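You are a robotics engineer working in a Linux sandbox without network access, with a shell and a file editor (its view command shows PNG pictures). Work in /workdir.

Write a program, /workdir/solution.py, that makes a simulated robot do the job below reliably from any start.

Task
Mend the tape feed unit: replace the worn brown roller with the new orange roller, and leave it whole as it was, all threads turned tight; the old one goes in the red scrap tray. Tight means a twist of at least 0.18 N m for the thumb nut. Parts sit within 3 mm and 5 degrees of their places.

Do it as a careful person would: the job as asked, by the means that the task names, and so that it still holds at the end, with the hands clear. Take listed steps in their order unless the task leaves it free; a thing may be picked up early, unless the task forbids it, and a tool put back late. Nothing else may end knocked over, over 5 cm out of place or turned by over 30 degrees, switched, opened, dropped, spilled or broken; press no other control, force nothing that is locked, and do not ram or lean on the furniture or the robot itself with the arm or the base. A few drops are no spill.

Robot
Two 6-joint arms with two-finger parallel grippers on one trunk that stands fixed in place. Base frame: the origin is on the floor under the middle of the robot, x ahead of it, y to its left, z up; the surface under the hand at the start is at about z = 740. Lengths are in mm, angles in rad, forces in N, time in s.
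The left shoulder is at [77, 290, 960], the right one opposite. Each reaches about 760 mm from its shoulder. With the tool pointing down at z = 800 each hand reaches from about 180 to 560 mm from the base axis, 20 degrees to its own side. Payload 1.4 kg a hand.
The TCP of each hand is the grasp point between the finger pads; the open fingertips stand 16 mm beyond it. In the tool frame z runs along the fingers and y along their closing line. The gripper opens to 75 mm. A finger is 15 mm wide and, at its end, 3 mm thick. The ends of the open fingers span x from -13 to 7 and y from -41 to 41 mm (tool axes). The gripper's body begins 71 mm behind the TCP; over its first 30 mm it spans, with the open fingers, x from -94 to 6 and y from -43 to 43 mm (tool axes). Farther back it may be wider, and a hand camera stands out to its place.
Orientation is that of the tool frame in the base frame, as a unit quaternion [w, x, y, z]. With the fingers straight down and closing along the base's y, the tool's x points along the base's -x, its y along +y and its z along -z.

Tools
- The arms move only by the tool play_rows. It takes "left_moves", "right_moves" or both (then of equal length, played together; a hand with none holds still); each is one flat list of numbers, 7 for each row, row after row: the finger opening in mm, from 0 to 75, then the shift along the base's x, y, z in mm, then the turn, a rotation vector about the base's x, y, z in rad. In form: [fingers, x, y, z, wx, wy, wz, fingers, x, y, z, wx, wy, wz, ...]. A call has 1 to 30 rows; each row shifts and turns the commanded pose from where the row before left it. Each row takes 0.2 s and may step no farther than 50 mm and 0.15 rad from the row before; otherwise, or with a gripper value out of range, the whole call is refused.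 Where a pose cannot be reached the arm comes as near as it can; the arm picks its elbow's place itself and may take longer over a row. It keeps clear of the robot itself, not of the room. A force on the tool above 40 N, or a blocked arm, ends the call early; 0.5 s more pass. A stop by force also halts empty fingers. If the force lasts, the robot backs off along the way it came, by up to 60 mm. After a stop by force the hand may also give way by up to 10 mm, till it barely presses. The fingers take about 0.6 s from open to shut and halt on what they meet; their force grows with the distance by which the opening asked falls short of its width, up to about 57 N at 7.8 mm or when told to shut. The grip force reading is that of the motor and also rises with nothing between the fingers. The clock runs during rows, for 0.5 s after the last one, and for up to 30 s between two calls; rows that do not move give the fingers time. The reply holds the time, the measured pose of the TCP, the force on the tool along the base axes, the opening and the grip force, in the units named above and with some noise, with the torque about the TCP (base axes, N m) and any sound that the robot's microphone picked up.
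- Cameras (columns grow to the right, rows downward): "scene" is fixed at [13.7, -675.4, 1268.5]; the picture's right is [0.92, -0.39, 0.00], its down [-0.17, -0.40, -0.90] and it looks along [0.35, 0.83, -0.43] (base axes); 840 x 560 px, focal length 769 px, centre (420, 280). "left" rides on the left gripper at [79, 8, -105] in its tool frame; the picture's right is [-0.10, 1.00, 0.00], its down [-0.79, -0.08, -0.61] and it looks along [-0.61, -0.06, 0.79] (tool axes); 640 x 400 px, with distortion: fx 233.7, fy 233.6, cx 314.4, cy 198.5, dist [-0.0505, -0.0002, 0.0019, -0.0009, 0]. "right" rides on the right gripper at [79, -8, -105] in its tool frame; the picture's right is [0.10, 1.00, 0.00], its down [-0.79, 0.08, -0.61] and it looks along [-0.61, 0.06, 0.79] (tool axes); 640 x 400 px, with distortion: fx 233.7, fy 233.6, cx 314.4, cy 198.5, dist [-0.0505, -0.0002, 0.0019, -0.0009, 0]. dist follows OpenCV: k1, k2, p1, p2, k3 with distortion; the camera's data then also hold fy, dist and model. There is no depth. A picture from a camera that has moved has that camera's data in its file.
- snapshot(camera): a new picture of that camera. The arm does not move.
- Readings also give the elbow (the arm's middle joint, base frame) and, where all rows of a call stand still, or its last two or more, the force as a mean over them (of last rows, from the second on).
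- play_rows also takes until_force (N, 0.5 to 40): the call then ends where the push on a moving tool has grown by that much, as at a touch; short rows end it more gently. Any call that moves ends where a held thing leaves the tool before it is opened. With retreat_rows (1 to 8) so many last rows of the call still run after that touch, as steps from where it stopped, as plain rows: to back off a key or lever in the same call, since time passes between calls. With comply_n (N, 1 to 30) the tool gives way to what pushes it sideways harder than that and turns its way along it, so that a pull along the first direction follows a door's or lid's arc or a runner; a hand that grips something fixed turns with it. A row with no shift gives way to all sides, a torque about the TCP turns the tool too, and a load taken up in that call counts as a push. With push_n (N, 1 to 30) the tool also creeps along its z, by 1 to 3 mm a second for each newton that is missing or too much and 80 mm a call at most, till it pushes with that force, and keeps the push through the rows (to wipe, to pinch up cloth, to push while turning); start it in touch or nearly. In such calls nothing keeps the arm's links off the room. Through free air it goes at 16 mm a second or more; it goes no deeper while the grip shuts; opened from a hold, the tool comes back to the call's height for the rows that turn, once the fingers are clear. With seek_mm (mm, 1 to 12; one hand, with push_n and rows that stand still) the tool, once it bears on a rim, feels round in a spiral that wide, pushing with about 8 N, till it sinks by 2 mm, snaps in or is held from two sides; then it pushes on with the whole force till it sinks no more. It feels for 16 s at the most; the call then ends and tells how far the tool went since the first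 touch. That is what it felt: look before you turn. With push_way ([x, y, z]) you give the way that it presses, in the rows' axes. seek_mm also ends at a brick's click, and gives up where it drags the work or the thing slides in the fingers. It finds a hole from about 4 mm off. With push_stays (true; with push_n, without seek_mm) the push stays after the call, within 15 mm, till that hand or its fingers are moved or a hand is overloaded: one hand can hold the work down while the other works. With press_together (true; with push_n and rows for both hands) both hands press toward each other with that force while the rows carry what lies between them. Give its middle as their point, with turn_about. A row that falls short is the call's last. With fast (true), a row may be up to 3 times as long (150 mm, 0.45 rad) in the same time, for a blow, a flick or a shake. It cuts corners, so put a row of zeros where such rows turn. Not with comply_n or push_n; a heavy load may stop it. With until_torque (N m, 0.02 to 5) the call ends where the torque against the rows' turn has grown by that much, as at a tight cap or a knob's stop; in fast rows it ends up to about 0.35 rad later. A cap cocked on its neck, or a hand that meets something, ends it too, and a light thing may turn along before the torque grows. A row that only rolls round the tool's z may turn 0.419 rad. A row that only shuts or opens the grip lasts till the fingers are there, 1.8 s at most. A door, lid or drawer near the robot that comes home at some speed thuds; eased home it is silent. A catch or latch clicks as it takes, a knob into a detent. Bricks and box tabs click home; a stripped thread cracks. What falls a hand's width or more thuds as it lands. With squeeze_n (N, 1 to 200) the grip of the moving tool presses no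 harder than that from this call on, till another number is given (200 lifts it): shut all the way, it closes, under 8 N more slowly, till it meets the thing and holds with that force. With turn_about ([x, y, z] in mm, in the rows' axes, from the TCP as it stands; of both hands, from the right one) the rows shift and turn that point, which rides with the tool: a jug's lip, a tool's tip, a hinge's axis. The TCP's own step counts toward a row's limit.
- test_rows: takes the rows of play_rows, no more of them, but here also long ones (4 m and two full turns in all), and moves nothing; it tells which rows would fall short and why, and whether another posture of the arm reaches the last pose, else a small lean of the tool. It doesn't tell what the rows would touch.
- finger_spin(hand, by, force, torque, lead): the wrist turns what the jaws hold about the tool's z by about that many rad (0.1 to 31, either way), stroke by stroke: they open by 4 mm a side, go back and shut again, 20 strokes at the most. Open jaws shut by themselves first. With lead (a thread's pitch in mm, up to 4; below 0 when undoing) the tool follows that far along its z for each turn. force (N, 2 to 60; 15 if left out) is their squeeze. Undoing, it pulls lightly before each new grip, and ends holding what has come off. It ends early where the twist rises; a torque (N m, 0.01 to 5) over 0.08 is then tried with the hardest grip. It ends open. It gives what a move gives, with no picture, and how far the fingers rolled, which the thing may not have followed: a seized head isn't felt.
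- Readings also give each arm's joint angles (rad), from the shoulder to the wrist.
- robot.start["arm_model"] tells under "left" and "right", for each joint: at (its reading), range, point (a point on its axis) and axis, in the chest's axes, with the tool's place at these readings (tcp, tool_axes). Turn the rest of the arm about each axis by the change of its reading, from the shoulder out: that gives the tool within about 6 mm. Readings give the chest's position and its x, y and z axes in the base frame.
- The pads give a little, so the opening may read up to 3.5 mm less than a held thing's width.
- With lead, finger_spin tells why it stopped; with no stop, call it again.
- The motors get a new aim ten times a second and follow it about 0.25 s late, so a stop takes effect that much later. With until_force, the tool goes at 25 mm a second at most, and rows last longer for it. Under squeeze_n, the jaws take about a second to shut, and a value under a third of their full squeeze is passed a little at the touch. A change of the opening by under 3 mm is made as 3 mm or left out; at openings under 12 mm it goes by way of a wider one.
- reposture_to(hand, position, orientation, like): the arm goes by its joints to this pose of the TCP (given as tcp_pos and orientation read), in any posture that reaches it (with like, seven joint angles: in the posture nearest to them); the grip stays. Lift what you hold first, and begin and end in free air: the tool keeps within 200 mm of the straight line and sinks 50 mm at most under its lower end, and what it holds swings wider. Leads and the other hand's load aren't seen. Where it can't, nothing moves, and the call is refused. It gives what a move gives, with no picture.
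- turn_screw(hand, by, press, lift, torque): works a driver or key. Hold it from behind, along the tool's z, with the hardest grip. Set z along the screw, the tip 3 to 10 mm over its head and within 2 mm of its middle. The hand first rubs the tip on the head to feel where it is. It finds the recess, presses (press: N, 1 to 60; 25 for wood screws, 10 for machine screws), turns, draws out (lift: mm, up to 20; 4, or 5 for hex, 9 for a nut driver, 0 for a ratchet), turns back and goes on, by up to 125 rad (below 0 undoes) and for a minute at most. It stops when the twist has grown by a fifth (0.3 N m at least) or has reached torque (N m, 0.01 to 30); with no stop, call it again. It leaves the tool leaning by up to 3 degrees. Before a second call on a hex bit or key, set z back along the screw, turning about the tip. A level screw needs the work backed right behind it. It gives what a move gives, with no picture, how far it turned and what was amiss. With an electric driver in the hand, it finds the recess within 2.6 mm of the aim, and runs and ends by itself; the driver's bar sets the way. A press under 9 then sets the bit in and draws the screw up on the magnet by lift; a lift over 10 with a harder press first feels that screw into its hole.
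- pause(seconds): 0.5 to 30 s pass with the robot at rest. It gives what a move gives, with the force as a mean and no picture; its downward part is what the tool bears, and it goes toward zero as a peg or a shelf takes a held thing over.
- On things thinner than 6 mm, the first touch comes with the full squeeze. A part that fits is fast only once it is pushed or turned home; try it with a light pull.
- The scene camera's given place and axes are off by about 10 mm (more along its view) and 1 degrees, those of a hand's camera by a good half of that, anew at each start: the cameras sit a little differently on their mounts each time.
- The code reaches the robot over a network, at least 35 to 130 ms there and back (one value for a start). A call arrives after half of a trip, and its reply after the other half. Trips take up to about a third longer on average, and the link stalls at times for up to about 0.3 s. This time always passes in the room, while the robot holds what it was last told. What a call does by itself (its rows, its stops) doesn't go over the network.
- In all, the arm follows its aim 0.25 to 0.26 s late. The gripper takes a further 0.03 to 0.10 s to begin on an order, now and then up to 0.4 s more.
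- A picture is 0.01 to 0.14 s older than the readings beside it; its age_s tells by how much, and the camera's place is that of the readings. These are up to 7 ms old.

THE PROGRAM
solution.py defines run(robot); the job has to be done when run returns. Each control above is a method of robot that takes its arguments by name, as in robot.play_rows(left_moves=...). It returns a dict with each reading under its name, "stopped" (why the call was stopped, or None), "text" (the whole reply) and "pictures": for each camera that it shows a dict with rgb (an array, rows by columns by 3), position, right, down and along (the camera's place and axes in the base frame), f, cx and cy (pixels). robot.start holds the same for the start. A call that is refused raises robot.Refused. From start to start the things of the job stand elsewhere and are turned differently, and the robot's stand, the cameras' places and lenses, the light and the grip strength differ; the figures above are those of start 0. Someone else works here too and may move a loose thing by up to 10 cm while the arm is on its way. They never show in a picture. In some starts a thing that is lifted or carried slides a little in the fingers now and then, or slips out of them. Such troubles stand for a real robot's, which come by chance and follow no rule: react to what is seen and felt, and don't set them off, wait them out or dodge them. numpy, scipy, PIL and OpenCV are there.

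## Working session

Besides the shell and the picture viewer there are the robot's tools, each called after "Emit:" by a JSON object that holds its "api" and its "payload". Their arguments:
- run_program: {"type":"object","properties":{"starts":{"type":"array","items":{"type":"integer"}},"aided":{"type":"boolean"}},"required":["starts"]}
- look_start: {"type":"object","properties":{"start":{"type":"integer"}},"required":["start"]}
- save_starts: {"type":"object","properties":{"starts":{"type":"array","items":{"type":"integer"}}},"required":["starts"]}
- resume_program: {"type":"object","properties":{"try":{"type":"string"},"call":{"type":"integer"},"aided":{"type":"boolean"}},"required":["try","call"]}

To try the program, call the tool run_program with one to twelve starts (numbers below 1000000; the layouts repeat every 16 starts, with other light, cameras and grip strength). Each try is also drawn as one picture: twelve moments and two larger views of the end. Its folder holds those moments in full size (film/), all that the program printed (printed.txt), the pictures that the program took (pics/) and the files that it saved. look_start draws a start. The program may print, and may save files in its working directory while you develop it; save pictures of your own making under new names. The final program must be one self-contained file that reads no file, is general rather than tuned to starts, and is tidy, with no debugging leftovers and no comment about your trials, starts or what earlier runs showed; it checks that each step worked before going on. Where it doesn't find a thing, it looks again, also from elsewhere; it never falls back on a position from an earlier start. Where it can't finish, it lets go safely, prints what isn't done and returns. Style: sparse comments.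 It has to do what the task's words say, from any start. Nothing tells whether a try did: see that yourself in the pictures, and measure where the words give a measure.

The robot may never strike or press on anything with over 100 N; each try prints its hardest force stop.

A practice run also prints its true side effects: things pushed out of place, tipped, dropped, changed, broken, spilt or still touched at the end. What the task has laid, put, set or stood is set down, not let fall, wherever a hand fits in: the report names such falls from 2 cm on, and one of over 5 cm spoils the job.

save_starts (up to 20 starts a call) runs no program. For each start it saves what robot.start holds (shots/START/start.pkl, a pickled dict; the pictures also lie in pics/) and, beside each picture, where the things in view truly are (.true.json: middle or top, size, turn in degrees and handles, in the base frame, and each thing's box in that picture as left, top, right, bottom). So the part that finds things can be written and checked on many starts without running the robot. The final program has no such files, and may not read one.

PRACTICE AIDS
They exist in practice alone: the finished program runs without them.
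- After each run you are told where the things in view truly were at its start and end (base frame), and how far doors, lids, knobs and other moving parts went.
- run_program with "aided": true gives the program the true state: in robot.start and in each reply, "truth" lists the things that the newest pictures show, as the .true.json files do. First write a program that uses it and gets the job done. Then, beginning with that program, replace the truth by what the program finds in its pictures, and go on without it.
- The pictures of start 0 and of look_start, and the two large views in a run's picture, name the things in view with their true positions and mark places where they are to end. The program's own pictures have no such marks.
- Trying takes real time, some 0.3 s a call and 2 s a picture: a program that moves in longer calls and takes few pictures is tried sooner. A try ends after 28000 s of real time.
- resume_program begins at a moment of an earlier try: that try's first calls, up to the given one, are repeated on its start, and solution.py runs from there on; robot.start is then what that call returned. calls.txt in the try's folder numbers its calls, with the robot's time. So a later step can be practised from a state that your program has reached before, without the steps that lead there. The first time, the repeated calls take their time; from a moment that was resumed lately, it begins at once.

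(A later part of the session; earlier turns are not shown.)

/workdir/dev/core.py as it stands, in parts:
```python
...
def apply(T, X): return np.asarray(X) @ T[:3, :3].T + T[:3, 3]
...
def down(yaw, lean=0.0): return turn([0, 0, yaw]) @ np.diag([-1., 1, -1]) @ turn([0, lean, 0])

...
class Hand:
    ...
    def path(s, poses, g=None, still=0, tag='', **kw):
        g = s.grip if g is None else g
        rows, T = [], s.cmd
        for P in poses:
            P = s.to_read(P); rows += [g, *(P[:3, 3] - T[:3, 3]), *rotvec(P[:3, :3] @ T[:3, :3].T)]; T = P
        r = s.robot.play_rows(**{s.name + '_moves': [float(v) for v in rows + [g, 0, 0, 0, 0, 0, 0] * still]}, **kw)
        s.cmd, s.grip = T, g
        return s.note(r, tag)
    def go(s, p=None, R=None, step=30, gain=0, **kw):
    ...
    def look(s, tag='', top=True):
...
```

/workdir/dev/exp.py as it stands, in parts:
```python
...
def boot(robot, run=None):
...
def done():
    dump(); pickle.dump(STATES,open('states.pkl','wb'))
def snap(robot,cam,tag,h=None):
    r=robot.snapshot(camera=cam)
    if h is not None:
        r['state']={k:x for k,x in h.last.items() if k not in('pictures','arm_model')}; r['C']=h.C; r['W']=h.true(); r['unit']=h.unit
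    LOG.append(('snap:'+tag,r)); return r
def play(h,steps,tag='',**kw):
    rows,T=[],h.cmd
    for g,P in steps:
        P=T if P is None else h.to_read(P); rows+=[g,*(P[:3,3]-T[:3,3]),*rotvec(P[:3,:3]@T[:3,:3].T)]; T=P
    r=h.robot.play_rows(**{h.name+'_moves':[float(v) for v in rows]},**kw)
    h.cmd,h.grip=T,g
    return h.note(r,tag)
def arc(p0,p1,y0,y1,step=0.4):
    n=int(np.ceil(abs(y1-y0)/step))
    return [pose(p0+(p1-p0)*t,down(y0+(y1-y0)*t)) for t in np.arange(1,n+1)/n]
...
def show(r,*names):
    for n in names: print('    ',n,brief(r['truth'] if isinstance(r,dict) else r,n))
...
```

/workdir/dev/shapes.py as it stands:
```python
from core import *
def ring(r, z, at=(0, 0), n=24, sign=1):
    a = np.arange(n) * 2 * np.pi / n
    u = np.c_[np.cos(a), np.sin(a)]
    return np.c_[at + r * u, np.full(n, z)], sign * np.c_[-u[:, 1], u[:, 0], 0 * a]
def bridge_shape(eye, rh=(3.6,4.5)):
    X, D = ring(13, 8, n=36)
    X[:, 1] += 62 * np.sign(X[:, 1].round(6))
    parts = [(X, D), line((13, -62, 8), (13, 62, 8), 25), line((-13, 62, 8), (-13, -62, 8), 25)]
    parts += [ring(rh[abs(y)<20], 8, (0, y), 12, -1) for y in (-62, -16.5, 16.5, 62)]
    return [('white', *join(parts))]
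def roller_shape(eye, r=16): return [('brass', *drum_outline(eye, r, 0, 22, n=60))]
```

```bash
cd /workdir; cat runs/015_start0/printed.txt | cut -c1-320 | sed -e 's/look \([a-z]* [0-9.]* [0-9.]*\) .* tcp/look \1 tcp/'; tail -7 runs/015_start0/calls.txt
```

```text
resumed at 345.2 345.2
first t 347.6 p [364.25 -96.02 840.51] err [-0.22 -1.36  0.96] [-0.27  0.12  0.65] F [4.1, 1.3, 4.2] [-0.17, 0.07, 0.1] g 24.4 33.0  
pull t 348.6 p [364.12 -96.54 842.61] err [-0.32 -1.86 -6.94] [-0.63 -0.07  0.38] F [-2.5, -1.0, -16.1] [0.27, -0.06, 0.05] g 24.4 32.7  
rise 2.090899145103208
     thumb nut [([367.0, -99.0, 831.0], 45.0, 0), ([267.0, -80.0, 748.0], 176.0, 0)]
back t 351.4 p [367.41 -99.42 840.83] err [ 0.43 -0.45 -1.74] [-0.17  0.35 -0.45] F [4.7, 2.4, -0.8] [0.07, 0.0, -0.02] g 38.6 0.1  
shut t 352.6 p [367.32 -99.33 840.5 ] err [ 0.33 -0.35 -2.04] [-0.23  0.24 -0.09] F [0.75, 0.4, -0.21] [0.0, -0.11, -0.04] g 24.8 37.5  
turn t 355.4 p [366.95 -99.62 838.51] err [-0.02 -0.63 -2.53] [-0.27  0.12  0.65] F [2.2, 1.7, 0.6] [0.08, -0.21, 0.07] g 24.8 37.5  
     thumb nut [([367.0, -99.0, 831.0], -136.0, 0), ([267.0, -80.0, 748.0], 176.0, 0)]
back t 358.4 p [365.81 -99.11 840.25] err [-1.17 -0.15 -1.83] [-0.33  0.55 -0.19] F [4.0, 3.6, -1.4] [-0.02, 0.06, -0.05] g 37.6 0.0  
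shut t 359.8 p [366.92 -99.03 840.1 ] err [-0.07 -0.05 -1.93] [ 0.08  0.34 -0.19] F [-0.81, -1.27, -0.26] [0.13, -0.22, -0.02] g 24.8 38.2  
turn t 362.1 p [ 366.84 -100.21  838.24] err [-0.12 -1.23 -2.32] [-0.47  0.23  0.75] F [4.6, 3.4, 0.4] [0.05, -0.18, 0.07] g 24.8 37.3  
back t 364.9 p [366.02 -98.33 839.81] err [-0.97  0.65 -1.72] [ 0.08  0.35 -0.44] F [0.6, -1.3, -1.0] [-0.02, 0.02, -0.04] g 37.6 0.0  
shut t 366.8 p [366.43 -98.64 840.06] err [-0.57  0.35 -1.42] [ 0.07  0.09 -0.09] F [-0.68, -0.88, -0.3] [-0.07, -0.03, -0.01] g 24.8 34.2  
turn t 369.6 p [ 366.72 -100.01  837.96] err [-0.22 -1.03 -2.1 ] [-0.63  0.18  0.9 ] F [2.1, 0.8, 0.5] [0.1, -0.18, 0.08] g 24.8 33.7  
back t 372.4 p [ 365.82 -100.13  839.2 ] err [-1.17 -1.15 -1.8 ] [ 0.08  0.34 -0.19] F [4.9, 3.6, -0.7] [-0.01, 0.01, -0.08] g 37.6 0.1  
shut t 373.8 p [367.03 -99.04 839.27] err [ 0.03 -0.05 -1.7 ] [-0.08  0.03 -0.09] F [-0.61, -1.66, -0.13] [0.06, -0.03, -0.02] g 24.8 38.3  
turn t 376.7 p [366.36 -99.32 837.21] err [-0.62 -0.33 -2.29] [-0.26  0.12  0.49] F [-4.1, 0.0, 0.9] [0.0, -0.01, 0.06] g 24.8 37.0  
back t 379.5 p [366.42 -98.33 839.3 ] err [-0.57  0.65 -1.19] [ 0.08  0.34 -0.19] F [5.5, 4.3, -0.3] [-0.04, 0.0, -0.05] g 37.6 0.0  
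shut t 380.7 p [366.52 -98.42 839.12] err [-0.47  0.55 -1.39] [-0.13  0.44 -0.09] F [-1.13, -2.05, -0.05] [0.01, -0.07, 0.01] g 24.8 37.7  
turn t 383.5 p [ 367.13 -100.2   836.98] err [ 0.18 -1.23 -2.07] [-0.61  0.44  0.74] F [5.0, 1.2, -0.1] [0.1, -0.14, 0.06] g 24.8 36.3  
     thumb nut [([367.0, -99.0, 829.0], -137.0, 0), ([267.0, -80.0, 748.0], 176.0, 0)]
back t 386.4 p [366.51 -99.12 837.43] err [-0.47 -0.15 -2.57] [-0.17  0.35 -0.45] F [4.4, 3.2, 0.1] [0.01, 0.06, -0.07] g 37.6 0.1  
shut t 387.6 p [367.02 -99.23 837.4 ] err [ 0.03 -0.25 -2.57] [-0.07  0.29 -0.24] F [1.45, 1.09, -0.13] [-0.07, -0.04, -0.06] g 24.8 37.5  
turn t 390.3 p [366.52 -99.61 835.36] err [-0.42 -0.63 -3.16] [-0.63  0.18  0.9 ] F [3.9, 2.1, -0.5] [0.1, -0.19, 0.08] g 24.8 36.8  
back t 393.1 p [366.32 -98.42 837.71] err [-0.67  0.55 -1.76] [-0.03  0.4  -0.19] F [-0.5, -1.6, -1.7] [-0.01, -0.01, -0.07] g 37.6 0.1  
shut t 394.5 p [366.62 -98.63 837.81] err [-0.37  0.35 -1.66] [-0.23  0.24 -0.2 ] F [0.36, -0.47, -0.45] [0.02, 0.03, 0.0] g 24.8 37.9  
turn t 397.3 p [366.74 -99.3  835.47] err [-0.22 -0.33 -2.55] [-0.52  0.38  0.9 ] F [4.5, 2.8, 0.1] [0.0, -0.12, 0.09] g 24.8 37.6  
back t 400.1 p [367.41 -99.22 836.74] err [ 0.43 -0.25 -2.25] [-0.28  0.4  -0.45] F [3.9, 5.0, -1.5] [-0.01, 0.02, -0.04] g 37.6 0.1  
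shut t 401.3 p [366.92 -98.83 836.61] err [-0.07  0.15 -2.35] [-0.23  0.24 -0.2 ] F [0.58, -0.48, -0.45] [0.11, -0.21, -0.06] g 24.8 36.5  
turn t 405.3 p [366.45 -99.32 834.61] err [-0.52 -0.33 -2.83] [-0.27  0.12  0.65] F [4.0, 3.0, 2.0] [-0.05, 0.05, 0.11] g 24.8 34.9  
back t 408.3 p [366.82 -99.63 835.7 ] err [-0.17 -0.65 -2.73] [ 0.03  0.24 -0.34] F [-1.1, -0.9, -1.4] [0.0, -0.06, -0.06] g 37.6 0.0  
shut t 409.5 p [366.92 -99.04 837.08] err [-0.07 -0.05 -1.33] [-0.08  0.04 -0.25] F [-0.57, -0.99, -0.63] [-0.01, -0.09, -0.02] g 24.8 38.6  
turn t 412.0 p [366.36 -99.42 835.  ] err [-0.62 -0.43 -1.92] [-0.16  0.06  0.49] F [6.0, 3.8, 0.4] [-0.19, 0.28, 0.11] g 24.8 37.3  
     thumb nut [([367.0, -99.0, 827.0], -137.0, 0), ([267.0, -80.0, 748.0], 176.0, 0)]
back t 414.9 p [366.61 -98.72 836.42] err [-0.37  0.25 -1.52] [-0.02  0.4  -0.45] F [1.6, 0.4, -0.5] [0.02, 0.04, -0.04] g 37.6 0.0  
shut t 416.1 p [366.91 -98.62 837.23] err [-0.07  0.35 -0.72] [-0.28  0.4  -0.2 ] F [-2.29, -2.27, 0.13] [0.26, -0.24, 0.01] g 24.8 37.1  
110 t 417.5 p [366.47 -99.6  837.22] err [-0.52 -0.61 -0.7 ] [-0.45  0.28  0.36] F [-4.51, -4.34, 0.15] [0.08, -0.19, 0.06] g 24.8 36.4  
96 t 418.9 p [ 366.49 -100.64  837.12] err [-0.5  -1.65 -0.79] [-0.7   0.07  0.43] F [-4.97, -4.32, 0.21] [0.05, -0.31, 0.07] g 24.8 36.5  
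82 t 420.3 p [ 366.08 -100.29  837.23] err [-0.91 -1.29 -0.64] [-0.4  -0.06  0.56] F [-5.62, -4.74, -0.23] [0.05, -0.25, 0.09] g 24.8 36.0  
68 t 421.7 p [ 365.83 -100.61  837.03] err [-1.16 -1.62 -0.88] [-0.53  0.26  0.67] F [-6.21, -4.13, 0.12] [-0.03, -0.05, 0.04] g 24.8 36.4  
53 t 423.1 p [ 365.65 -100.65  836.92] err [-1.34 -1.69 -1.04] [-0.76  0.46  0.64] F [-5.18, -3.96, -0.2] [0.01, 0.04, 0.06] g 24.8 36.5  
39 t 424.5 p [ 365.52 -100.74  836.94] err [-1.46 -1.79 -1.04] [-0.89  0.55  0.76] F [-1.92, -0.72, -0.3] [-0.15, -0.15, 0.08] g 24.8 36.1  
25 t 425.9 p [ 365.35 -100.7   836.68] err [-1.63 -1.74 -1.29] [-0.71  0.47  0.92] F [0.06, 0.37, -0.06] [0.0, 0.01, 0.05] g 24.8 36.5  
11 t 427.3 p [ 365.2 -100.2  836.9] err [-1.76 -1.24 -1.1 ] [-0.8   0.52  0.82] F [4.95, 3.17, 0.16] [0.0, 0.01, 0.03] g 24.8 35.9  
-3 t 428.6 p [ 365.39 -100.37  836.24] err [-1.58 -1.42 -1.75] [-0.52  0.54  0.93] F [4.95, 3.49, 0.43] [-0.04, 0.01, 0.03] g 24.8 36.4  
-17 t 430.0 p [ 365.57 -100.31  835.76] err [-1.4  -1.36 -2.24] [-0.55  0.62  0.68] F [-1.15, -0.32, 0.13] [0.1, -0.16, 0.01] g 24.8 36.2  
-31 t 431.4 p [ 365.73 -100.14  835.63] err [-1.24 -1.16 -2.33] [-0.42  0.27  0.65] F [0.92, 0.91, -0.02] [-0.01, -0.01, 0.08] g 24.8 36.2  
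-45 t 432.8 p [ 366.24 -100.01  835.67] err [-0.7  -1.02 -2.3 ] [-0.71  0.25  0.62] F [0.49, 0.82, -0.07] [0.19, -0.13, 0.05] g 24.8 36.4  
-59 t 434.4 p [366.44 -99.4  835.46] err [-0.52 -0.43 -2.52] [-0.51  0.39  0.65] F [4.7, 2.92, -0.26] [0.11, -0.03, 0.08] g 24.8 36.4  
back t 437.2 p [366.92 -98.62 835.93] err [-0.07  0.35 -2.02] [ 0.03  0.5  -0.34] F [3.4, 1.3, -0.5] [0.02, 0.07, -0.06] g 37.6 0.1  
shut t 438.9 p [ 369.31 -102.65  836.77] err [ 2.33 -3.65 -1.12] [-1.16 -0.57 -0.23] F [3.37, 0.94, -0.2] [-0.09, -0.04, -0.07] g 24.8 33.5  
110 t 440.3 p [ 368.16 -103.81  836.81] err [ 1.18 -4.81 -1.1 ] [-1.41 -0.33  0.43] F [-4.29, -5.69, -0.18] [0.05, -0.27, 0.12] g 24.8 33.2  
96 t 441.7 p [ 366.47 -104.23  836.96] err [-0.5  -5.25 -0.99] [-1.67  0.    0.57] F [-1.44, -3.2, 0.04] [-0.01, 0.02, 0.04] g 24.8 33.6  
82 t 443.1 p [ 364.76 -104.45  836.73] err [-2.21 -5.49 -1.24] [-1.53  0.32  0.86] F [-4.66, -5.07, -0.07] [-0.08, -0.17, 0.07] g 24.8 33.7  
68 t 444.5 p [ 363.31 -104.83  837.11] err [-3.66 -5.92 -0.98] [-1.87  1.    0.49] F [-6.87, -6.27, -0.41] [-0.05, -0.21, 0.09] g 24.8 33.7  
53 t 445.9 p [ 362.34 -105.19  836.75] err [-4.64 -6.29 -1.34] [-1.54  1.21  0.63] F [-5.88, -3.85, -0.06] [-0.13, -0.19, 0.08] g 24.8 33.1  
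39 t 447.3 p [ 361.12 -104.27  836.58] err [-5.86 -5.39 -1.54] [-1.58  1.4   0.86] F [0.82, 0.81, 0.03] [-0.12, -0.01, 0.06] g 24.8 33.1  
25 t 448.7 p [ 360.47 -103.4   836.17] err [-6.53 -4.54 -1.99] [-1.36  1.73  0.7 ] F [-1.84, -0.48, 0.17] [-0.1, -0.12, 0.12] g 24.8 33.7  
11 t 450.1 p [ 359.95 -101.98  836.4 ] err [-7.06 -3.14 -1.8 ] [-1.09  2.1   0.95] F [4.13, 3.1, -0.23] [-0.1, 0.09, 0.06] g 24.8 33.3  
-3 t 451.5 p [ 360.13 -100.55  836.04] err [-6.88 -1.72 -2.15] [-0.84  2.14  1.06] F [0.85, 2.16, 0.09] [0.02, 0.04, 0.06] g 24.8 33.3  
-17 t 452.9 p [360.42 -99.23 835.87] err [-6.6  -0.36 -2.24] [-0.3   1.62  0.93] F [4.6, 4.66, -0.19] [-0.15, 0.18, 0.05] g 24.8 33.9  
-31 t 454.3 p [361.31 -97.83 835.65] err [-5.74  1.04 -2.43] [0.04 1.57 0.93] F [3.43, 4.74, 0.08] [0.02, -0.08, 0.05] g 24.8 33.2  
-45 t 455.7 p [362.84 -96.81 835.26] err [-4.2   2.08 -2.8 ] [0.22 1.34 1.17] F [1.52, 4.62, 0.21] [0.08, -0.16, 0.12] g 24.8 34.0  
-59 t 457.1 p [364.04 -95.35 835.46] err [-3.02  3.57 -2.52] [0.53 0.84 1.03] F [4.58, 4.8, -0.69] [0.05, 0.09, 0.14] g 24.8 33.2  
321 448.7 s play_rows
322 450.1 s play_rows
323 451.5 s play_rows
324 452.9 s play_rows
325 454.3 s play_rows
326 455.7 s play_rows
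327 457.1 s play_rows
```

```bash
cd /workdir && cat > solution.py <<'EOF'
import sys; sys.path.insert(0,'/workdir/dev')
from exp import *
def run(robot):
  try:
    L,R,U,M=boot(robot,'015_start0'); P=lambda *p: apply(U,p)
    Y0,Y1=rad(-60),rad(125); n=P(0,-62,0)
    z=60; R.held=None
    play(R,[(38,None)]+[(38,P) for P in arc(n+z*up,n+z*up,Y0,Y1)],'back',fast=True); R.look('ny')
    play(R,[(0,None)],'shut',squeeze_n=40)
    for y in np.linspace(Y1,Y0,27)[1:]:
        r=R.go(n+z*up,down(y),still=2,tag='%d'%np.degrees(y))
        if abs(r['right_wrist_torque'][2])>.15: show(snap(robot,'right','k',R),'thumb nut','bearing bridge')
  finally: done()
EOF
```

```text
(no output)
```

Emit:
{"api": "resume_program", "payload": {"try": "015_start0", "call": 327, "aided": true}}

```text
start 0: the program ran to its end; ended at 495 s after 50 calls; force stops 0; side effects: feed nut1 is still touched; picture: runs/016_start0/film.png
truly, at the start (base frame, mm): blue pinch roller middle [367.0, -53.0, 794.0], turned -90.0 degrees; orange roller middle [273.0, 4.0, 751.0], turned 21.0 degrees; bearing bridge middle [367.0, -37.0, 814.0], turned -90.0 degrees; thumb nut middle [367.0, 25.0, 826.0], turned -90.0 degrees; thumb nut middle [367.0, -99.0, 826.0], turned -90.0 degrees; worn brown roller middle [367.0, -20.0, 791.0], turned -90.0 degrees; red scrap tray inside top [417.0, 263.0, 744.0], turned -87.0 degrees; red scrap tray middle [417.0, 263.0, 757.0], turned -87.0 degrees; leaflet middle [566.0, -110.0, 873.0], turned -94.0 degrees
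truly, at the end (base frame, mm): blue pinch roller middle [367.0, -53.0, 794.0], turned -90.0 degrees; orange roller middle [367.0, -20.0, 791.0], turned 25.0 degrees; bearing bridge middle [367.0, -37.0, 814.0], turned -91.0 degrees; thumb nut middle [267.0, -80.0, 748.0], turned 176.0 degrees; thumb nut middle [367.0, -99.0, 826.0], turned -169.0 degrees; worn brown roller middle [414.0, 261.0, 755.0], turned -30.0 degrees; red scrap tray inside top [417.0, 263.0, 744.0], turned -87.0 degrees; leaflet middle [566.0, -110.0, 873.0], turned -94.0 degrees; red scrap tray middle [417.0, 263.0, 757.0], turned -87.0 degrees
, -167.0, 0), ([267.0, -80.0, 748.0], 176.0, 0)]
     bearing bridge [([367.0, -37.0, 814.0], -91.0, 0)]
-3 t 484.9 p [ 368.76 -101.96  837.  ] err [ 1.88 -2.93 -3.07] [-0.8  -0.33  2.05] F [5.86, 2.99, 0.02] [0.12, 0.09, 0.21] g 24.4 31.4  
     thumb nut [([367.0, -99.0, 826.0], -167.0, 0), ([267.0, -80.0, 748.0], 176.0, 0)]
     bearing bridge [([367.0, -37.0, 814.0], -91.0, 0)]
-10 t 486.1 p [ 369.6  -102.28  837.13] err [ 2.75 -3.25 -2.96] [-0.92 -0.53  3.2 ] F [1.39, -0.77, 0.02] [0.22, -0.19, 0.37] g 24.4 31.7  
     thumb nut [([367.0, -99.0, 826.0], -168.0, 0), ([267.0, -80.0, 748.0], 176.0, 0)]
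     bearing bridge [([367.0, -37.0, 814.0], -91.0, 0)]
-17 t 487.4 p [ 368.58 -102.6   837.13] err [ 1.73 -3.58 -2.98] [-0.98 -0.36  2.61] F [5.29, 2.93, -0.1] [-0.08, -0.05, 0.3] g 24.8 34.2  
     thumb nut [([367.0, -99.0, 826.0], -168.0, 0), ([267.0, -80.0, 748.0], 176.0, 0)]
     bearing bridge [([367.0, -37.0, 814.0], -91.0, 0)]
-24 t 488.7 p [ 367.46 -101.83  837.  ] err [ 0.59 -2.84 -3.12] [-1.02 -0.2   2.31] F [4.52, 2.79, 0.04] [0.0, -0.07, 0.27] g 24.8 34.3  
     thumb nut [([367.0, -99.0, 826.0], -168.0, 0), ([267.0, -80.0, 748.0], 176.0, 0)]
     bearing bridge [([367.0, -37.0, 814.0], -91.0, 0)]
-31 t 490.0 p [ 368.13 -101.74  836.88] err [ 1.25 -2.71 -3.2 ] [-0.99 -0.39  1.33] F [5.56, 2.63, -0.38] [0.0, 0.03, 0.17] g 24.4 32.1  
     thumb nut [([367.0, -99.0, 826.0], -168.0, 0), ([267.0, -80.0, 748.0], 176.0, 0)]
     bearing bridge [([367.0, -37.0, 814.0], -91.0, 0)]
-38 t 491.3 p [ 369.13 -102.73  836.62] err [ 2.3  -3.7  -3.49] [-1.09 -0.75  2.85] F [4.91, 1.33, -0.3] [0.16, -0.17, 0.32] g 24.4 31.6  
     thumb nut [([367.0, -99.0, 826.0], -168.0, 0), ([267.0, -80.0, 748.0], 176.0, 0)]
     bearing bridge [([367.0, -37.0, 814.0], -91.0, 0)]
-45 t 492.6 p [ 368.39 -102.41  836.64] err [ 1.54 -3.41 -3.49] [-1.03 -0.4   2.57] F [3.35, 1.61, 0.14] [0.02, -0.19, 0.32] g 24.8 34.2  
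     thumb nut [([367.0, -99.0, 826.0], -169.0, 0), ([267.0, -80.0, 748.0], 176.0, 0)]
     bearing bridge [([367.0, -37.0, 814.0], -91.0, 0)]
-52 t 493.9 p [ 367.85 -101.62  836.7 ] err [ 0.96 -2.63 -3.41] [-0.77 -0.27  2.14] F [3.78, 2.93, 0.03] [-0.15, -0.03, 0.27] g 25.1 34.7  
     thumb nut [([367.0, -99.0, 826.0], -169.0, 0), ([267.0, -80.0, 748.0], 176.0, 0)]
     bearing bridge [([367.0, -37.0, 814.0], -91.0, 0)]
-59 t 495.2 p [ 368.45 -101.76  836.39] err [ 1.57 -2.77 -3.73] [-0.94 -0.06  1.46] F [4.95, 1.57, -0.26] [-0.05, -0.04, 0.12] g 24.8 32.1
```

```bash
cd /workdir; cat runs/016_start0/printed.txt | cut -c1-320 | sed -e 's/look \([a-z]* [0-9.]* [0-9.]*\) .* tcp/look \1 tcp/' -e 's/, (\[267.*//' | grep -v "bearing bridge \[(\[367.0, -37.0, 814.0\], -9[01]"
```

```text
resumed at 457.1 457.1
back t 459.9 p [366.51 -98.62 837.83] err [-0.47  0.35 -2.24] [-0.12  0.45 -0.35] F [4.0, 3.3, -1.2] [0.01, 0.02, -0.05] g 37.6 0.1  
  look ny 0.98 0.89 tcp [ 367.73 -100.74  837.16]
shut t 461.6 p [ 367.85 -100.46  837.  ] err [-0.37  0.65 -2.34] [-0.03  0.14 -0.09] F [2.2, 1.23, -0.69] [0.13, -0.05, -0.04] g 24.4 37.3  
117 t 462.8 p [ 367.46 -100.24  837.09] err [ 0.47 -1.24 -2.93] [-0.23  0.29  0.82] F [-3.68, -6.03, 0.17] [0.1, -0.15, 0.11] g 24.4 37.0  
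110 t 464.0 p [ 367.28 -100.31  837.19] err [ 0.29 -1.29 -2.8 ] [-0.63  0.07  1.34] F [-3.03, -4.35, -0.23] [-0.01, -0.06, 0.14] g 24.4 36.9  
103 t 465.2 p [ 367.41 -100.84  837.43] err [ 0.43 -1.84 -2.59] [-0.7   0.34  1.62] F [0.65, -0.48, -0.08] [-0.11, 0.18, 0.17] g 24.4 37.1  
     thumb nut [([367.0, -99.0, 826.0], -150.0, 0)
96 t 466.5 p [ 367.78 -101.29  837.2 ] err [ 0.78 -2.27 -2.78] [-0.55  0.3   2.2 ] F [-4.56, -5.08, 0.02] [-0.12, 0.0, 0.27] g 24.4 36.6  
     thumb nut [([367.0, -99.0, 826.0], -155.0, 0)
89 t 467.8 p [ 367.95 -101.42  837.4 ] err [ 0.97 -2.41 -2.59] [-0.73  0.38  2.57] F [-4.4, -4.3, -0.04] [-0.06, -0.15, 0.33] g 24.4 37.3  
     thumb nut [([367.0, -99.0, 826.0], -160.0, 0)
82 t 469.1 p [ 367.44 -100.68  837.23] err [ 0.47 -1.64 -2.72] [-0.74  0.14  3.04] F [-5.14, -6.1, 0.19] [-0.02, 0.13, 0.36] g 24.8 37.5  
     thumb nut [([367.0, -99.0, 826.0], -164.0, 0)
75 t 470.9 p [367.77 -99.99 837.51] err [ 0.79 -0.97 -2.47] [-0.47  0.28  2.36] F [0.05, -0.68, 0.0] [0.09, 0.19, 0.26] g 24.8 33.9  
     thumb nut [([367.0, -99.0, 826.0], -165.0, 0)
68 t 472.1 p [ 367.31 -100.85  837.51] err [ 0.34 -1.81 -2.45] [-0.52 -0.14  1.94] F [-5.07, -4.7, -0.65] [0.07, -0.1, 0.25] g 24.8 34.1  
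     thumb nut [([367.0, -99.0, 826.0], -166.0, 0)
60 t 473.4 p [368.28 -99.76 837.67] err [ 1.31 -0.76 -2.36] [-0.58  0.27  1.49] F [-3.1, -2.86, 0.14] [-0.02, 0.01, 0.13] g 24.4 32.2  
53 t 474.6 p [368.76 -99.67 837.84] err [ 1.79 -0.62 -2.11] [-0.1  -0.11  2.4 ] F [0.9, 0.06, -0.39] [0.12, 0.05, 0.33] g 24.4 31.3  
     thumb nut [([367.0, -99.0, 826.0], -166.0, 0)
46 t 475.9 p [369.35 -99.24 837.96] err [ 2.4  -0.19 -1.99] [-0.09 -0.12  2.95] F [-3.55, -3.27, 0.35] [0.09, -0.05, 0.39] g 24.8 33.1  
     thumb nut [([367.0, -99.0, 826.0], -166.0, 0)
39 t 477.2 p [ 369.36 -100.42  837.66] err [ 2.42 -1.37 -2.31] [-0.37 -0.25  2.26] F [2.71, 1.95, -0.02] [-0.05, -0.08, 0.24] g 24.8 34.3  
     thumb nut [([367.0, -99.0, 826.0], -166.0, 0)
32 t 478.5 p [ 368.   -101.28  837.65] err [ 1.05 -2.26 -2.37] [-0.61 -0.1   1.47] F [-2.5, -1.76, 0.12] [-0.02, -0.2, 0.15] g 24.8 32.7  
25 t 479.7 p [ 368.91 -101.03  837.63] err [ 2.   -1.98 -2.37] [-0.66 -0.38  2.23] F [-2.07, -1.8, -0.03] [0.04, -0.08, 0.23] g 24.4 30.8  
     thumb nut [([367.0, -99.0, 826.0], -167.0, 0)
18 t 481.0 p [ 370.14 -100.98  837.69] err [ 3.26 -1.91 -2.31] [-0.75 -0.55  3.  ] F [3.67, 1.98, -0.3] [-0.19, 0.02, 0.4] g 24.8 33.0  
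     thumb nut [([367.0, -99.0, 826.0], -167.0, 0)
11 t 482.3 p [ 369.22 -101.77  837.5 ] err [ 2.33 -2.76 -2.6 ] [-0.9  -0.02  2.67] F [1.4, 0.18, -0.29] [0.04, -0.04, 0.31] g 24.8 34.4  
     thumb nut [([367.0, -99.0, 826.0], -167.0, 0)
4 t 483.6 p [ 367.5  -102.03  837.3 ] err [ 0.6  -3.04 -2.81] [-0.96  0.06  1.94] F [-2.73, -1.85, 0.02] [-0.04, -0.12, 0.24] g 24.8 33.1  
     thumb nut [([367.0, -99.0, 826.0], -167.0, 0)
-3 t 484.9 p [ 368.76 -101.96  837.  ] err [ 1.88 -2.93 -3.07] [-0.8  -0.33  2.05] F [5.86, 2.99, 0.02] [0.12, 0.09, 0.21] g 24.4 31.4  
     thumb nut [([367.0, -99.0, 826.0], -167.0, 0)
-10 t 486.1 p [ 369.6  -102.28  837.13] err [ 2.75 -3.25 -2.96] [-0.92 -0.53  3.2 ] F [1.39, -0.77, 0.02] [0.22, -0.19, 0.37] g 24.4 31.7  
     thumb nut [([367.0, -99.0, 826.0], -168.0, 0)
-17 t 487.4 p [ 368.58 -102.6   837.13] err [ 1.73 -3.58 -2.98] [-0.98 -0.36  2.61] F [5.29, 2.93, -0.1] [-0.08, -0.05, 0.3] g 24.8 34.2  
     thumb nut [([367.0, -99.0, 826.0], -168.0, 0)
-24 t 488.7 p [ 367.46 -101.83  837.  ] err [ 0.59 -2.84 -3.12] [-1.02 -0.2   2.31] F [4.52, 2.79, 0.04] [0.0, -0.07, 0.27] g 24.8 34.3  
     thumb nut [([367.0, -99.0, 826.0], -168.0, 0)
-31 t 490.0 p [ 368.13 -101.74  836.88] err [ 1.25 -2.71 -3.2 ] [-0.99 -0.39  1.33] F [5.56, 2.63, -0.38] [0.0, 0.03, 0.17] g 24.4 32.1  
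     thumb nut [([367.0, -99.0, 826.0], -168.0, 0)
-38 t 491.3 p [ 369.13 -102.73  836.62] err [ 2.3  -3.7  -3.49] [-1.09 -0.75  2.85] F [4.91, 1.33, -0.3] [0.16, -0.17, 0.32] g 24.4 31.6  
     thumb nut [([367.0, -99.0, 826.0], -168.0, 0)
-45 t 492.6 p [ 368.39 -102.41  836.64] err [ 1.54 -3.41 -3.49] [-1.03 -0.4   2.57] F [3.35, 1.61, 0.14] [0.02, -0.19, 0.32] g 24.8 34.2  
     thumb nut [([367.0, -99.0, 826.0], -169.0, 0)
-52 t 493.9 p [ 367.85 -101.62  836.7 ] err [ 0.96 -2.63 -3.41] [-0.77 -0.27  2.14] F [3.78, 2.93, 0.03] [-0.15, -0.03, 0.27] g 25.1 34.7  
     thumb nut [([367.0, -99.0, 826.0], -169.0, 0)
-59 t 495.2 p [ 368.45 -101.76  836.39] err [ 1.57 -2.77 -3.73] [-0.94 -0.06  1.46] F [4.95, 1.57, -0.26] [-0.05, -0.04, 0.12] g 24.8 32.1  
```

```bash
cd /workdir && python3 - <<'EOF'
import pickle, numpy as np
np.set_printoptions(precision=3,suppress=True,linewidth=200)
for s in (0,3,12):
    d=pickle.load(open(f'shots/{s}/start.pkl','rb'))
    if s==0: print([k for k in d]); print(d['arm_model'].keys())
    for h in ('left','right'):
        m=d['arm_model'][h]
        if s==0 or h=='left':
            print(s,h)
            for k in m: print('  ',k,np.array(m[k]).tolist())
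    print(d['chest position'],d['chest axes'])
for s in range(32):
    d=pickle.load(open(f'shots/{s}/start.pkl','rb'))
    print(s,d['chest position'],d['left_tcp_pos'],d['left_orientation'],d['right_tcp_pos'],d['right_orientation'],d['left_grip_width'],np.round(d['pictures']['scene']['position']))
EOF
```

```text
['stopped', 'text', 'time', 'left_tcp_pos', 'left_orientation', 'left_wrist_force', 'left_wrist_torque', 'left_grip_width', 'left_gripper_force', 'left_joint angles', 'left_elbow', 'right_tcp_pos', 'right_orientation', 'right_wrist_force', 'right_wrist_torque', 'right_grip_width', 'right_gripper_force', 'right_joint angles', 'right_elbow', 'chest position', 'chest axes', 'pictures', 'arm_model']
dict_keys(['left', 'right'])
0 left
   at [0.52988, 0.25744, 0.0, 1.48039, 1.40028, 1.56347, 0.52569]
   range [[-2.58309, 3.01942], [-1.53589, 2.05949], [0.0, 0.0], [0.03491, 3.05433], [-1.53589, 1.53589], [0.03491, 3.10669], [-2.05949, 2.05949]]
   point [[60.0, 300.0, -40.9], [77.2, 289.9, 0.0], [77.2, 289.9, 0.0], [135.2, 255.9, 255.3], [352.3, 128.8, 273.8], [386.6, 108.7, 199.9], [352.5, 128.4, 164.5]]
   axis [[0.0, 0.0, -1.0], [0.5054, 0.8629, 0.0], [0.0, 0.0, 0.0], [0.5054, 0.8629, 0.0], [0.5054, 0.8629, 0.0], [0.8629, -0.5054, 0.0036], [0.0006, 0.0081, 1.0]]
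   slides [False, False, False, False, False, False, False]
   tcp [308.5, 127.5, 33.5]
   tool_axes [[-1.0, 0.0042, 0.0005], [0.0042, 1.0, -0.0081], [-0.0006, -0.0081, -1.0]]
0 right
   at [0.51941, 0.23754, 0.0, 1.50517, 1.39365, 1.57429, 0.51435]
   range [[-2.58309, 3.01942], [-1.53589, 2.05949], [0.0, 0.0], [0.03491, 3.05433], [-1.53589, 1.53589], [0.03491, 3.10669], [-2.05949, 2.05949]]
   point [[60.0, -300.0, -40.9], [77.3, -290.0, 0.0], [77.3, -290.0, 0.0], [131.3, -259.2, 256.6], [349.7, -134.3, 273.8], [384.4, -114.5, 200.0], [350.3, -134.1, 164.5]]
   axis [[0.0, 0.0, 1.0], [-0.4964, 0.8681, 0.0], [0.0, 0.0, 0.0], [-0.4964, 0.8681, 0.0], [-0.4964, 0.8681, 0.0], [-0.8681, -0.4964, -0.0054], [0.0064, -0.0003, -1.0]]
   slides [False, False, False, False, False, False, False]
   tcp [307.1, -134.4, 33.2]
   tool_axes [[-1.0, -0.0051, -0.0064], [-0.0051, 1.0, -0.0004], [0.0064, -0.0003, -1.0]]
[-0.1, 0.1, 959.7] [[1.0, -0.0002, 0.0], [0.0002, 1.0, 0.0], [0.0, 0.0, 1.0]]
3 left
   at [0.70546, -0.23405, 0.0, 2.60735, 0.52569, 1.82719, -0.36442]
   range [[-2.58309, 3.01942], [-1.53589, 2.05949], [0.0, 0.0], [0.03491, 3.05433], [-1.53589, 1.53589], [0.03491, 3.10669], [-2.05949, 2.05949]]
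   point [[60.0, 300.0, -40.9], [75.2, 287.0, 0.0], [75.2, 287.0, 0.0], [28.6, 326.7, 256.8], [191.0, 188.3, 122.3], [233.8, 152.0, 60.0], [216.6, 178.3, 17.3]]
   axis [[0.0, 0.0, -1.0], [0.6484, 0.7613, 0.0], [0.0, 0.0, 0.0], [0.6484, 0.7613, 0.0], [0.6484, 0.7613, 0.0], [0.739, -0.6294, 0.2402], [-0.3413, -0.0423, 0.939]]
   slides [False, False, False, False, False, False, False]
   tcp [240.1, 221.9, -111.7]
   tool_axes [[-0.4835, 0.8646, -0.1367], [0.8061, 0.5006, 0.3156], [0.3413, 0.0423, -0.939]]
[-0.1, -0.2, 960.1] [[1.0, -0.0002, 0.0], [0.0002, 1.0, 0.0], [0.0, 0.0, 1.0]]
12 left
   at [0.79255, 0.34819, 0.0, 1.36083, 1.42663, 1.57324, 0.78697]
   range [[-2.58309, 3.01942], [-1.53589, 2.05949], [0.0, 0.0], [0.03491, 3.05433], [-1.53589, 1.53589], [0.03491, 3.10669], [-2.05949, 2.05949]]
   point [[60.0, 300.0, -40.9], [74.0, 285.7, 0.0], [74.0, 285.7, 0.0], [137.3, 221.6, 248.2], [313.4, 42.9, 273.8], [341.5, 14.5, 200.1], [314.0, 42.5, 164.5]]
   axis [[0.0, 0.0, -1.0], [0.7121, 0.702, 0.0], [0.0, 0.0, 0.0], [0.7121, 0.702, 0.0], [0.7121, 0.702, 0.0], [0.702, -0.7121, 0.0059], [-0.0058, 0.0025, 1.0]]
   slides [False, False, False, False, False, False, False]
   tcp [270.7, 42.4, 33.3]
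   tool_axes [[-1.0, 0.0055, -0.0058], [0.0055, 1.0, -0.0025], [0.0058, -0.0025, -1.0]]
[-0.0, 0.0, 960.0] [[1.0, -0.0002, 0.0], [0.0002, 1.0, 0.0], [0.0, 0.0, 1.0]]
0 [-0.1, 0.1, 959.7] [308.4, 127.3, 993.6] [0.0, 0.003, 1.0, -0.004] [307.2, -134.4, 993.2] [0.004, -0.003, 1.0, 0.0] 74.9 [  14. -675. 1268.]
1 [0.1, 0.1, 960.0] [290.9, 162.8, 993.5] [-0.001, 0.003, 1.0, -0.003] [274.4, -441.7, 990.5] [0.0, 0.002, 1.0, -0.004] 75.0 [ -25.  756. 1110.]
2 [-0.2, 0.0, 960.1] [307.0, 248.3, 993.2] [0.001, 0.002, 1.0, -0.003] [271.2, -33.1, 993.7] [0.0, -0.002, 1.0, 0.005] 74.9 [ 157. -636. 1364.]
3 [-0.1, -0.2, 960.1] [240.1, 221.9, 848.4] [0.14, 0.489, 0.855, 0.105] [291.1, -163.3, 1021.5] [0.0, -0.002, 1.0, 0.004] 74.9 [  90. -703. 1457.]
4 [-0.1, -0.0, 960.0] [284.7, 176.8, 993.4] [0.003, 0.003, 1.0, 0.001] [260.9, -85.1, 993.4] [0.003, -0.002, 1.0, 0.0] 75.1 [ -69.  718. 1315.]
5 [0.2, 0.2, 959.9] [265.7, 67.3, 993.0] [0.003, 0.003, 1.0, 0.0] [313.6, -239.8, 993.3] [0.002, -0.002, 1.0, 0.003] 74.9 [-195. -943. 1574.]
6 [-0.3, -0.0, 960.1] [314.1, 114.2, 993.5] [0.002, 0.003, 1.0, -0.003] [303.3, -140.2, 993.2] [0.002, -0.002, 1.0, 0.003] 75.1 [-242. -746. 1584.]
7 [0.1, 0.1, 960.3] [304.0, 136.7, 1013.5] [0.001, 0.003, 1.0, -0.003] [309.1, -126.0, 993.5] [0.001, -0.003, 1.0, 0.003] 75.1 [  52. -129. 1755.]
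8 [0.0, -0.0, 959.9] [315.4, 108.3, 993.8] [0.0, 0.004, 1.0, -0.003] [317.9, -233.3, 993.4] [0.0, -0.003, 1.0, 0.004] 75.0 [  -89. -1153.  1151.]
9 [-0.1, 0.0, 960.0] [314.6, 110.1, 993.6] [0.0, 0.002, 1.0, -0.004] [283.9, -175.0, 993.0] [0.0, -0.002, 1.0, 0.004] 75.0 [  60.   -4. 1780.]
10 [-0.0, -0.0, 960.1] [263.3, 78.8, 993.2] [0.003, 0.003, 1.0, 0.0] [294.8, -156.0, 993.5] [0.001, -0.002, 1.0, 0.003] 74.9 [ 156.  796. 1132.]
11 [0.2, 0.1, 960.2] [312.3, 113.6, 993.7] [-0.004, 0.003, 1.0, -0.001] [294.7, -157.8, 993.5] [-0.001, -0.003, 1.0, -0.003] 74.9 [  53. -663. 1331.]
12 [-0.0, 0.0, 960.0] [270.8, 42.5, 993.3] [0.003, 0.003, 1.0, -0.001] [341.8, -240.7, 993.2] [0.001, -0.001, 1.0, 0.003] 75.0 [  -77. -1044.  1281.]
13 [-0.1, -0.0, 960.1] [269.8, 42.1, 993.5] [0.0, 0.003, 1.0, 0.004] [326.2, -222.6, 993.3] [0.002, -0.002, 1.0, 0.003] 75.0 [ 207.  488. 1535.]
14 [-0.0, -0.1, 960.1] [293.5, 158.7, 993.3] [0.0, 0.003, 1.0, -0.003] [253.1, -100.9, 1031.6] [0.001, -0.002, 1.0, 0.004] 74.9 [ 134. -705. 1359.]
15 [0.0, 0.1, 959.9] [333.4, 211.8, 993.3] [0.003, 0.003, 1.0, -0.004] [268.2, -49.9, 993.7] [-0.001, -0.002, 1.0, 0.003] 74.9 [  50. -892. 1548.]
16 [-0.0, -0.1, 959.9] [303.1, 139.4, 993.5] [0.0, 0.003, 1.0, -0.004] [261.7, -456.7, 991.3] [-0.001, 0.002, 1.0, -0.005] 74.9 [ -28. -263. 1751.]
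17 [-0.1, 0.0, 959.9] [305.8, 133.0, 993.3] [0.0, 0.003, 1.0, -0.003] [274.1, -442.1, 990.1] [0.0, 0.002, 1.0, -0.004] 75.0 [-113. -640. 1919.]
18 [-0.1, -0.1, 960.2] [331.7, 311.9, 993.4] [0.002, 0.004, 1.0, 0.002] [270.5, -44.4, 993.3] [0.003, -0.002, 1.0, 0.003] 75.1 [-233. 1193. 1291.]
19 [0.0, -0.1, 959.7] [259.3, 86.6, 993.6] [-0.001, 0.003, 1.0, 0.004] [292.7, -160.4, 993.3] [0.0, -0.002, 1.0, 0.004] 75.1 [  -5.   33. 2117.]
20 [-0.2, 0.0, 960.0] [274.6, 190.3, 1031.9] [0.0, 0.003, 1.0, -0.002] [313.0, -116.3, 993.5] [0.002, -0.002, 1.0, 0.004] 75.0 [ -69.  606. 1424.]
21 [0.0, -0.2, 960.1] [259.7, 82.9, 993.4] [-0.002, 0.003, 1.0, -0.003] [295.7, -154.8, 993.3] [0.001, -0.002, 1.0, 0.004] 75.0 [ 360. -839. 1273.]
22 [-0.1, 0.1, 960.1] [261.9, 81.3, 993.2] [0.004, 0.003, 1.0, 0.0] [306.6, -133.2, 1016.4] [0.002, -0.002, 1.0, 0.003] 74.9 [ 154.  -13. 1749.]
23 [-0.1, -0.0, 960.0] [292.5, 160.8, 993.4] [0.001, 0.002, 1.0, -0.004] [298.8, -148.9, 993.2] [0.0, -0.003, 1.0, 0.003] 75.2 [-310.  343. 1365.]
24 [0.0, -0.0, 960.0] [270.8, 43.7, 993.5] [0.003, 0.003, 1.0, 0.0] [286.8, -169.9, 993.5] [0.0, -0.003, 1.0, 0.003] 75.0 [ -91. -907. 1665.]
25 [0.0, 0.1, 960.0] [262.8, 72.4, 993.3] [-0.001, 0.003, 1.0, -0.004] [335.0, -208.7, 993.6] [0.001, -0.002, 1.0, 0.004] 75.0 [  -6. -992. 1569.]
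26 [-0.1, -0.1, 960.0] [253.5, 104.7, 1020.1] [0.003, 0.003, 1.0, 0.0] [300.4, -145.8, 993.4] [0.001, -0.002, 1.0, 0.003] 75.1 [ -53. 1065. 1297.]
27 [-0.1, 0.1, 959.9] [307.3, 130.2, 993.7] [-0.001, 0.003, 1.0, 0.0] [287.9, -168.6, 1026.8] [-0.001, -0.004, 1.0, 0.002] 75.0 [  28. -653. 1334.]
28 [0.1, -0.1, 959.8] [272.8, 28.2, 993.2] [0.003, 0.003, 1.0, -0.001] [305.2, -250.3, 1021.1] [0.001, -0.002, 1.0, 0.003] 75.1 [ 160. -775. 1185.]
29 [-0.0, -0.0, 960.0] [266.0, 61.0, 1017.0] [0.0, 0.003, 1.0, 0.004] [329.6, -217.4, 993.3] [0.002, -0.002, 1.0, 0.003] 75.0 [ 123. -113. 2107.]
30 [0.0, 0.0, 960.0] [289.6, 168.7, 993.2] [0.002, 0.002, 1.0, 0.002] [273.8, -440.5, 991.8] [-0.001, 0.003, 1.0, -0.005] 74.9 [ 232. -648. 1588.]
31 [-0.1, 0.0, 960.0] [323.6, 226.9, 993.3] [0.003, 0.003, 1.0, -0.004] [294.9, -404.4, 990.9] [-0.002, 0.003, 1.0, -0.004] 75.1 [-225. 1075. 1352.]
```

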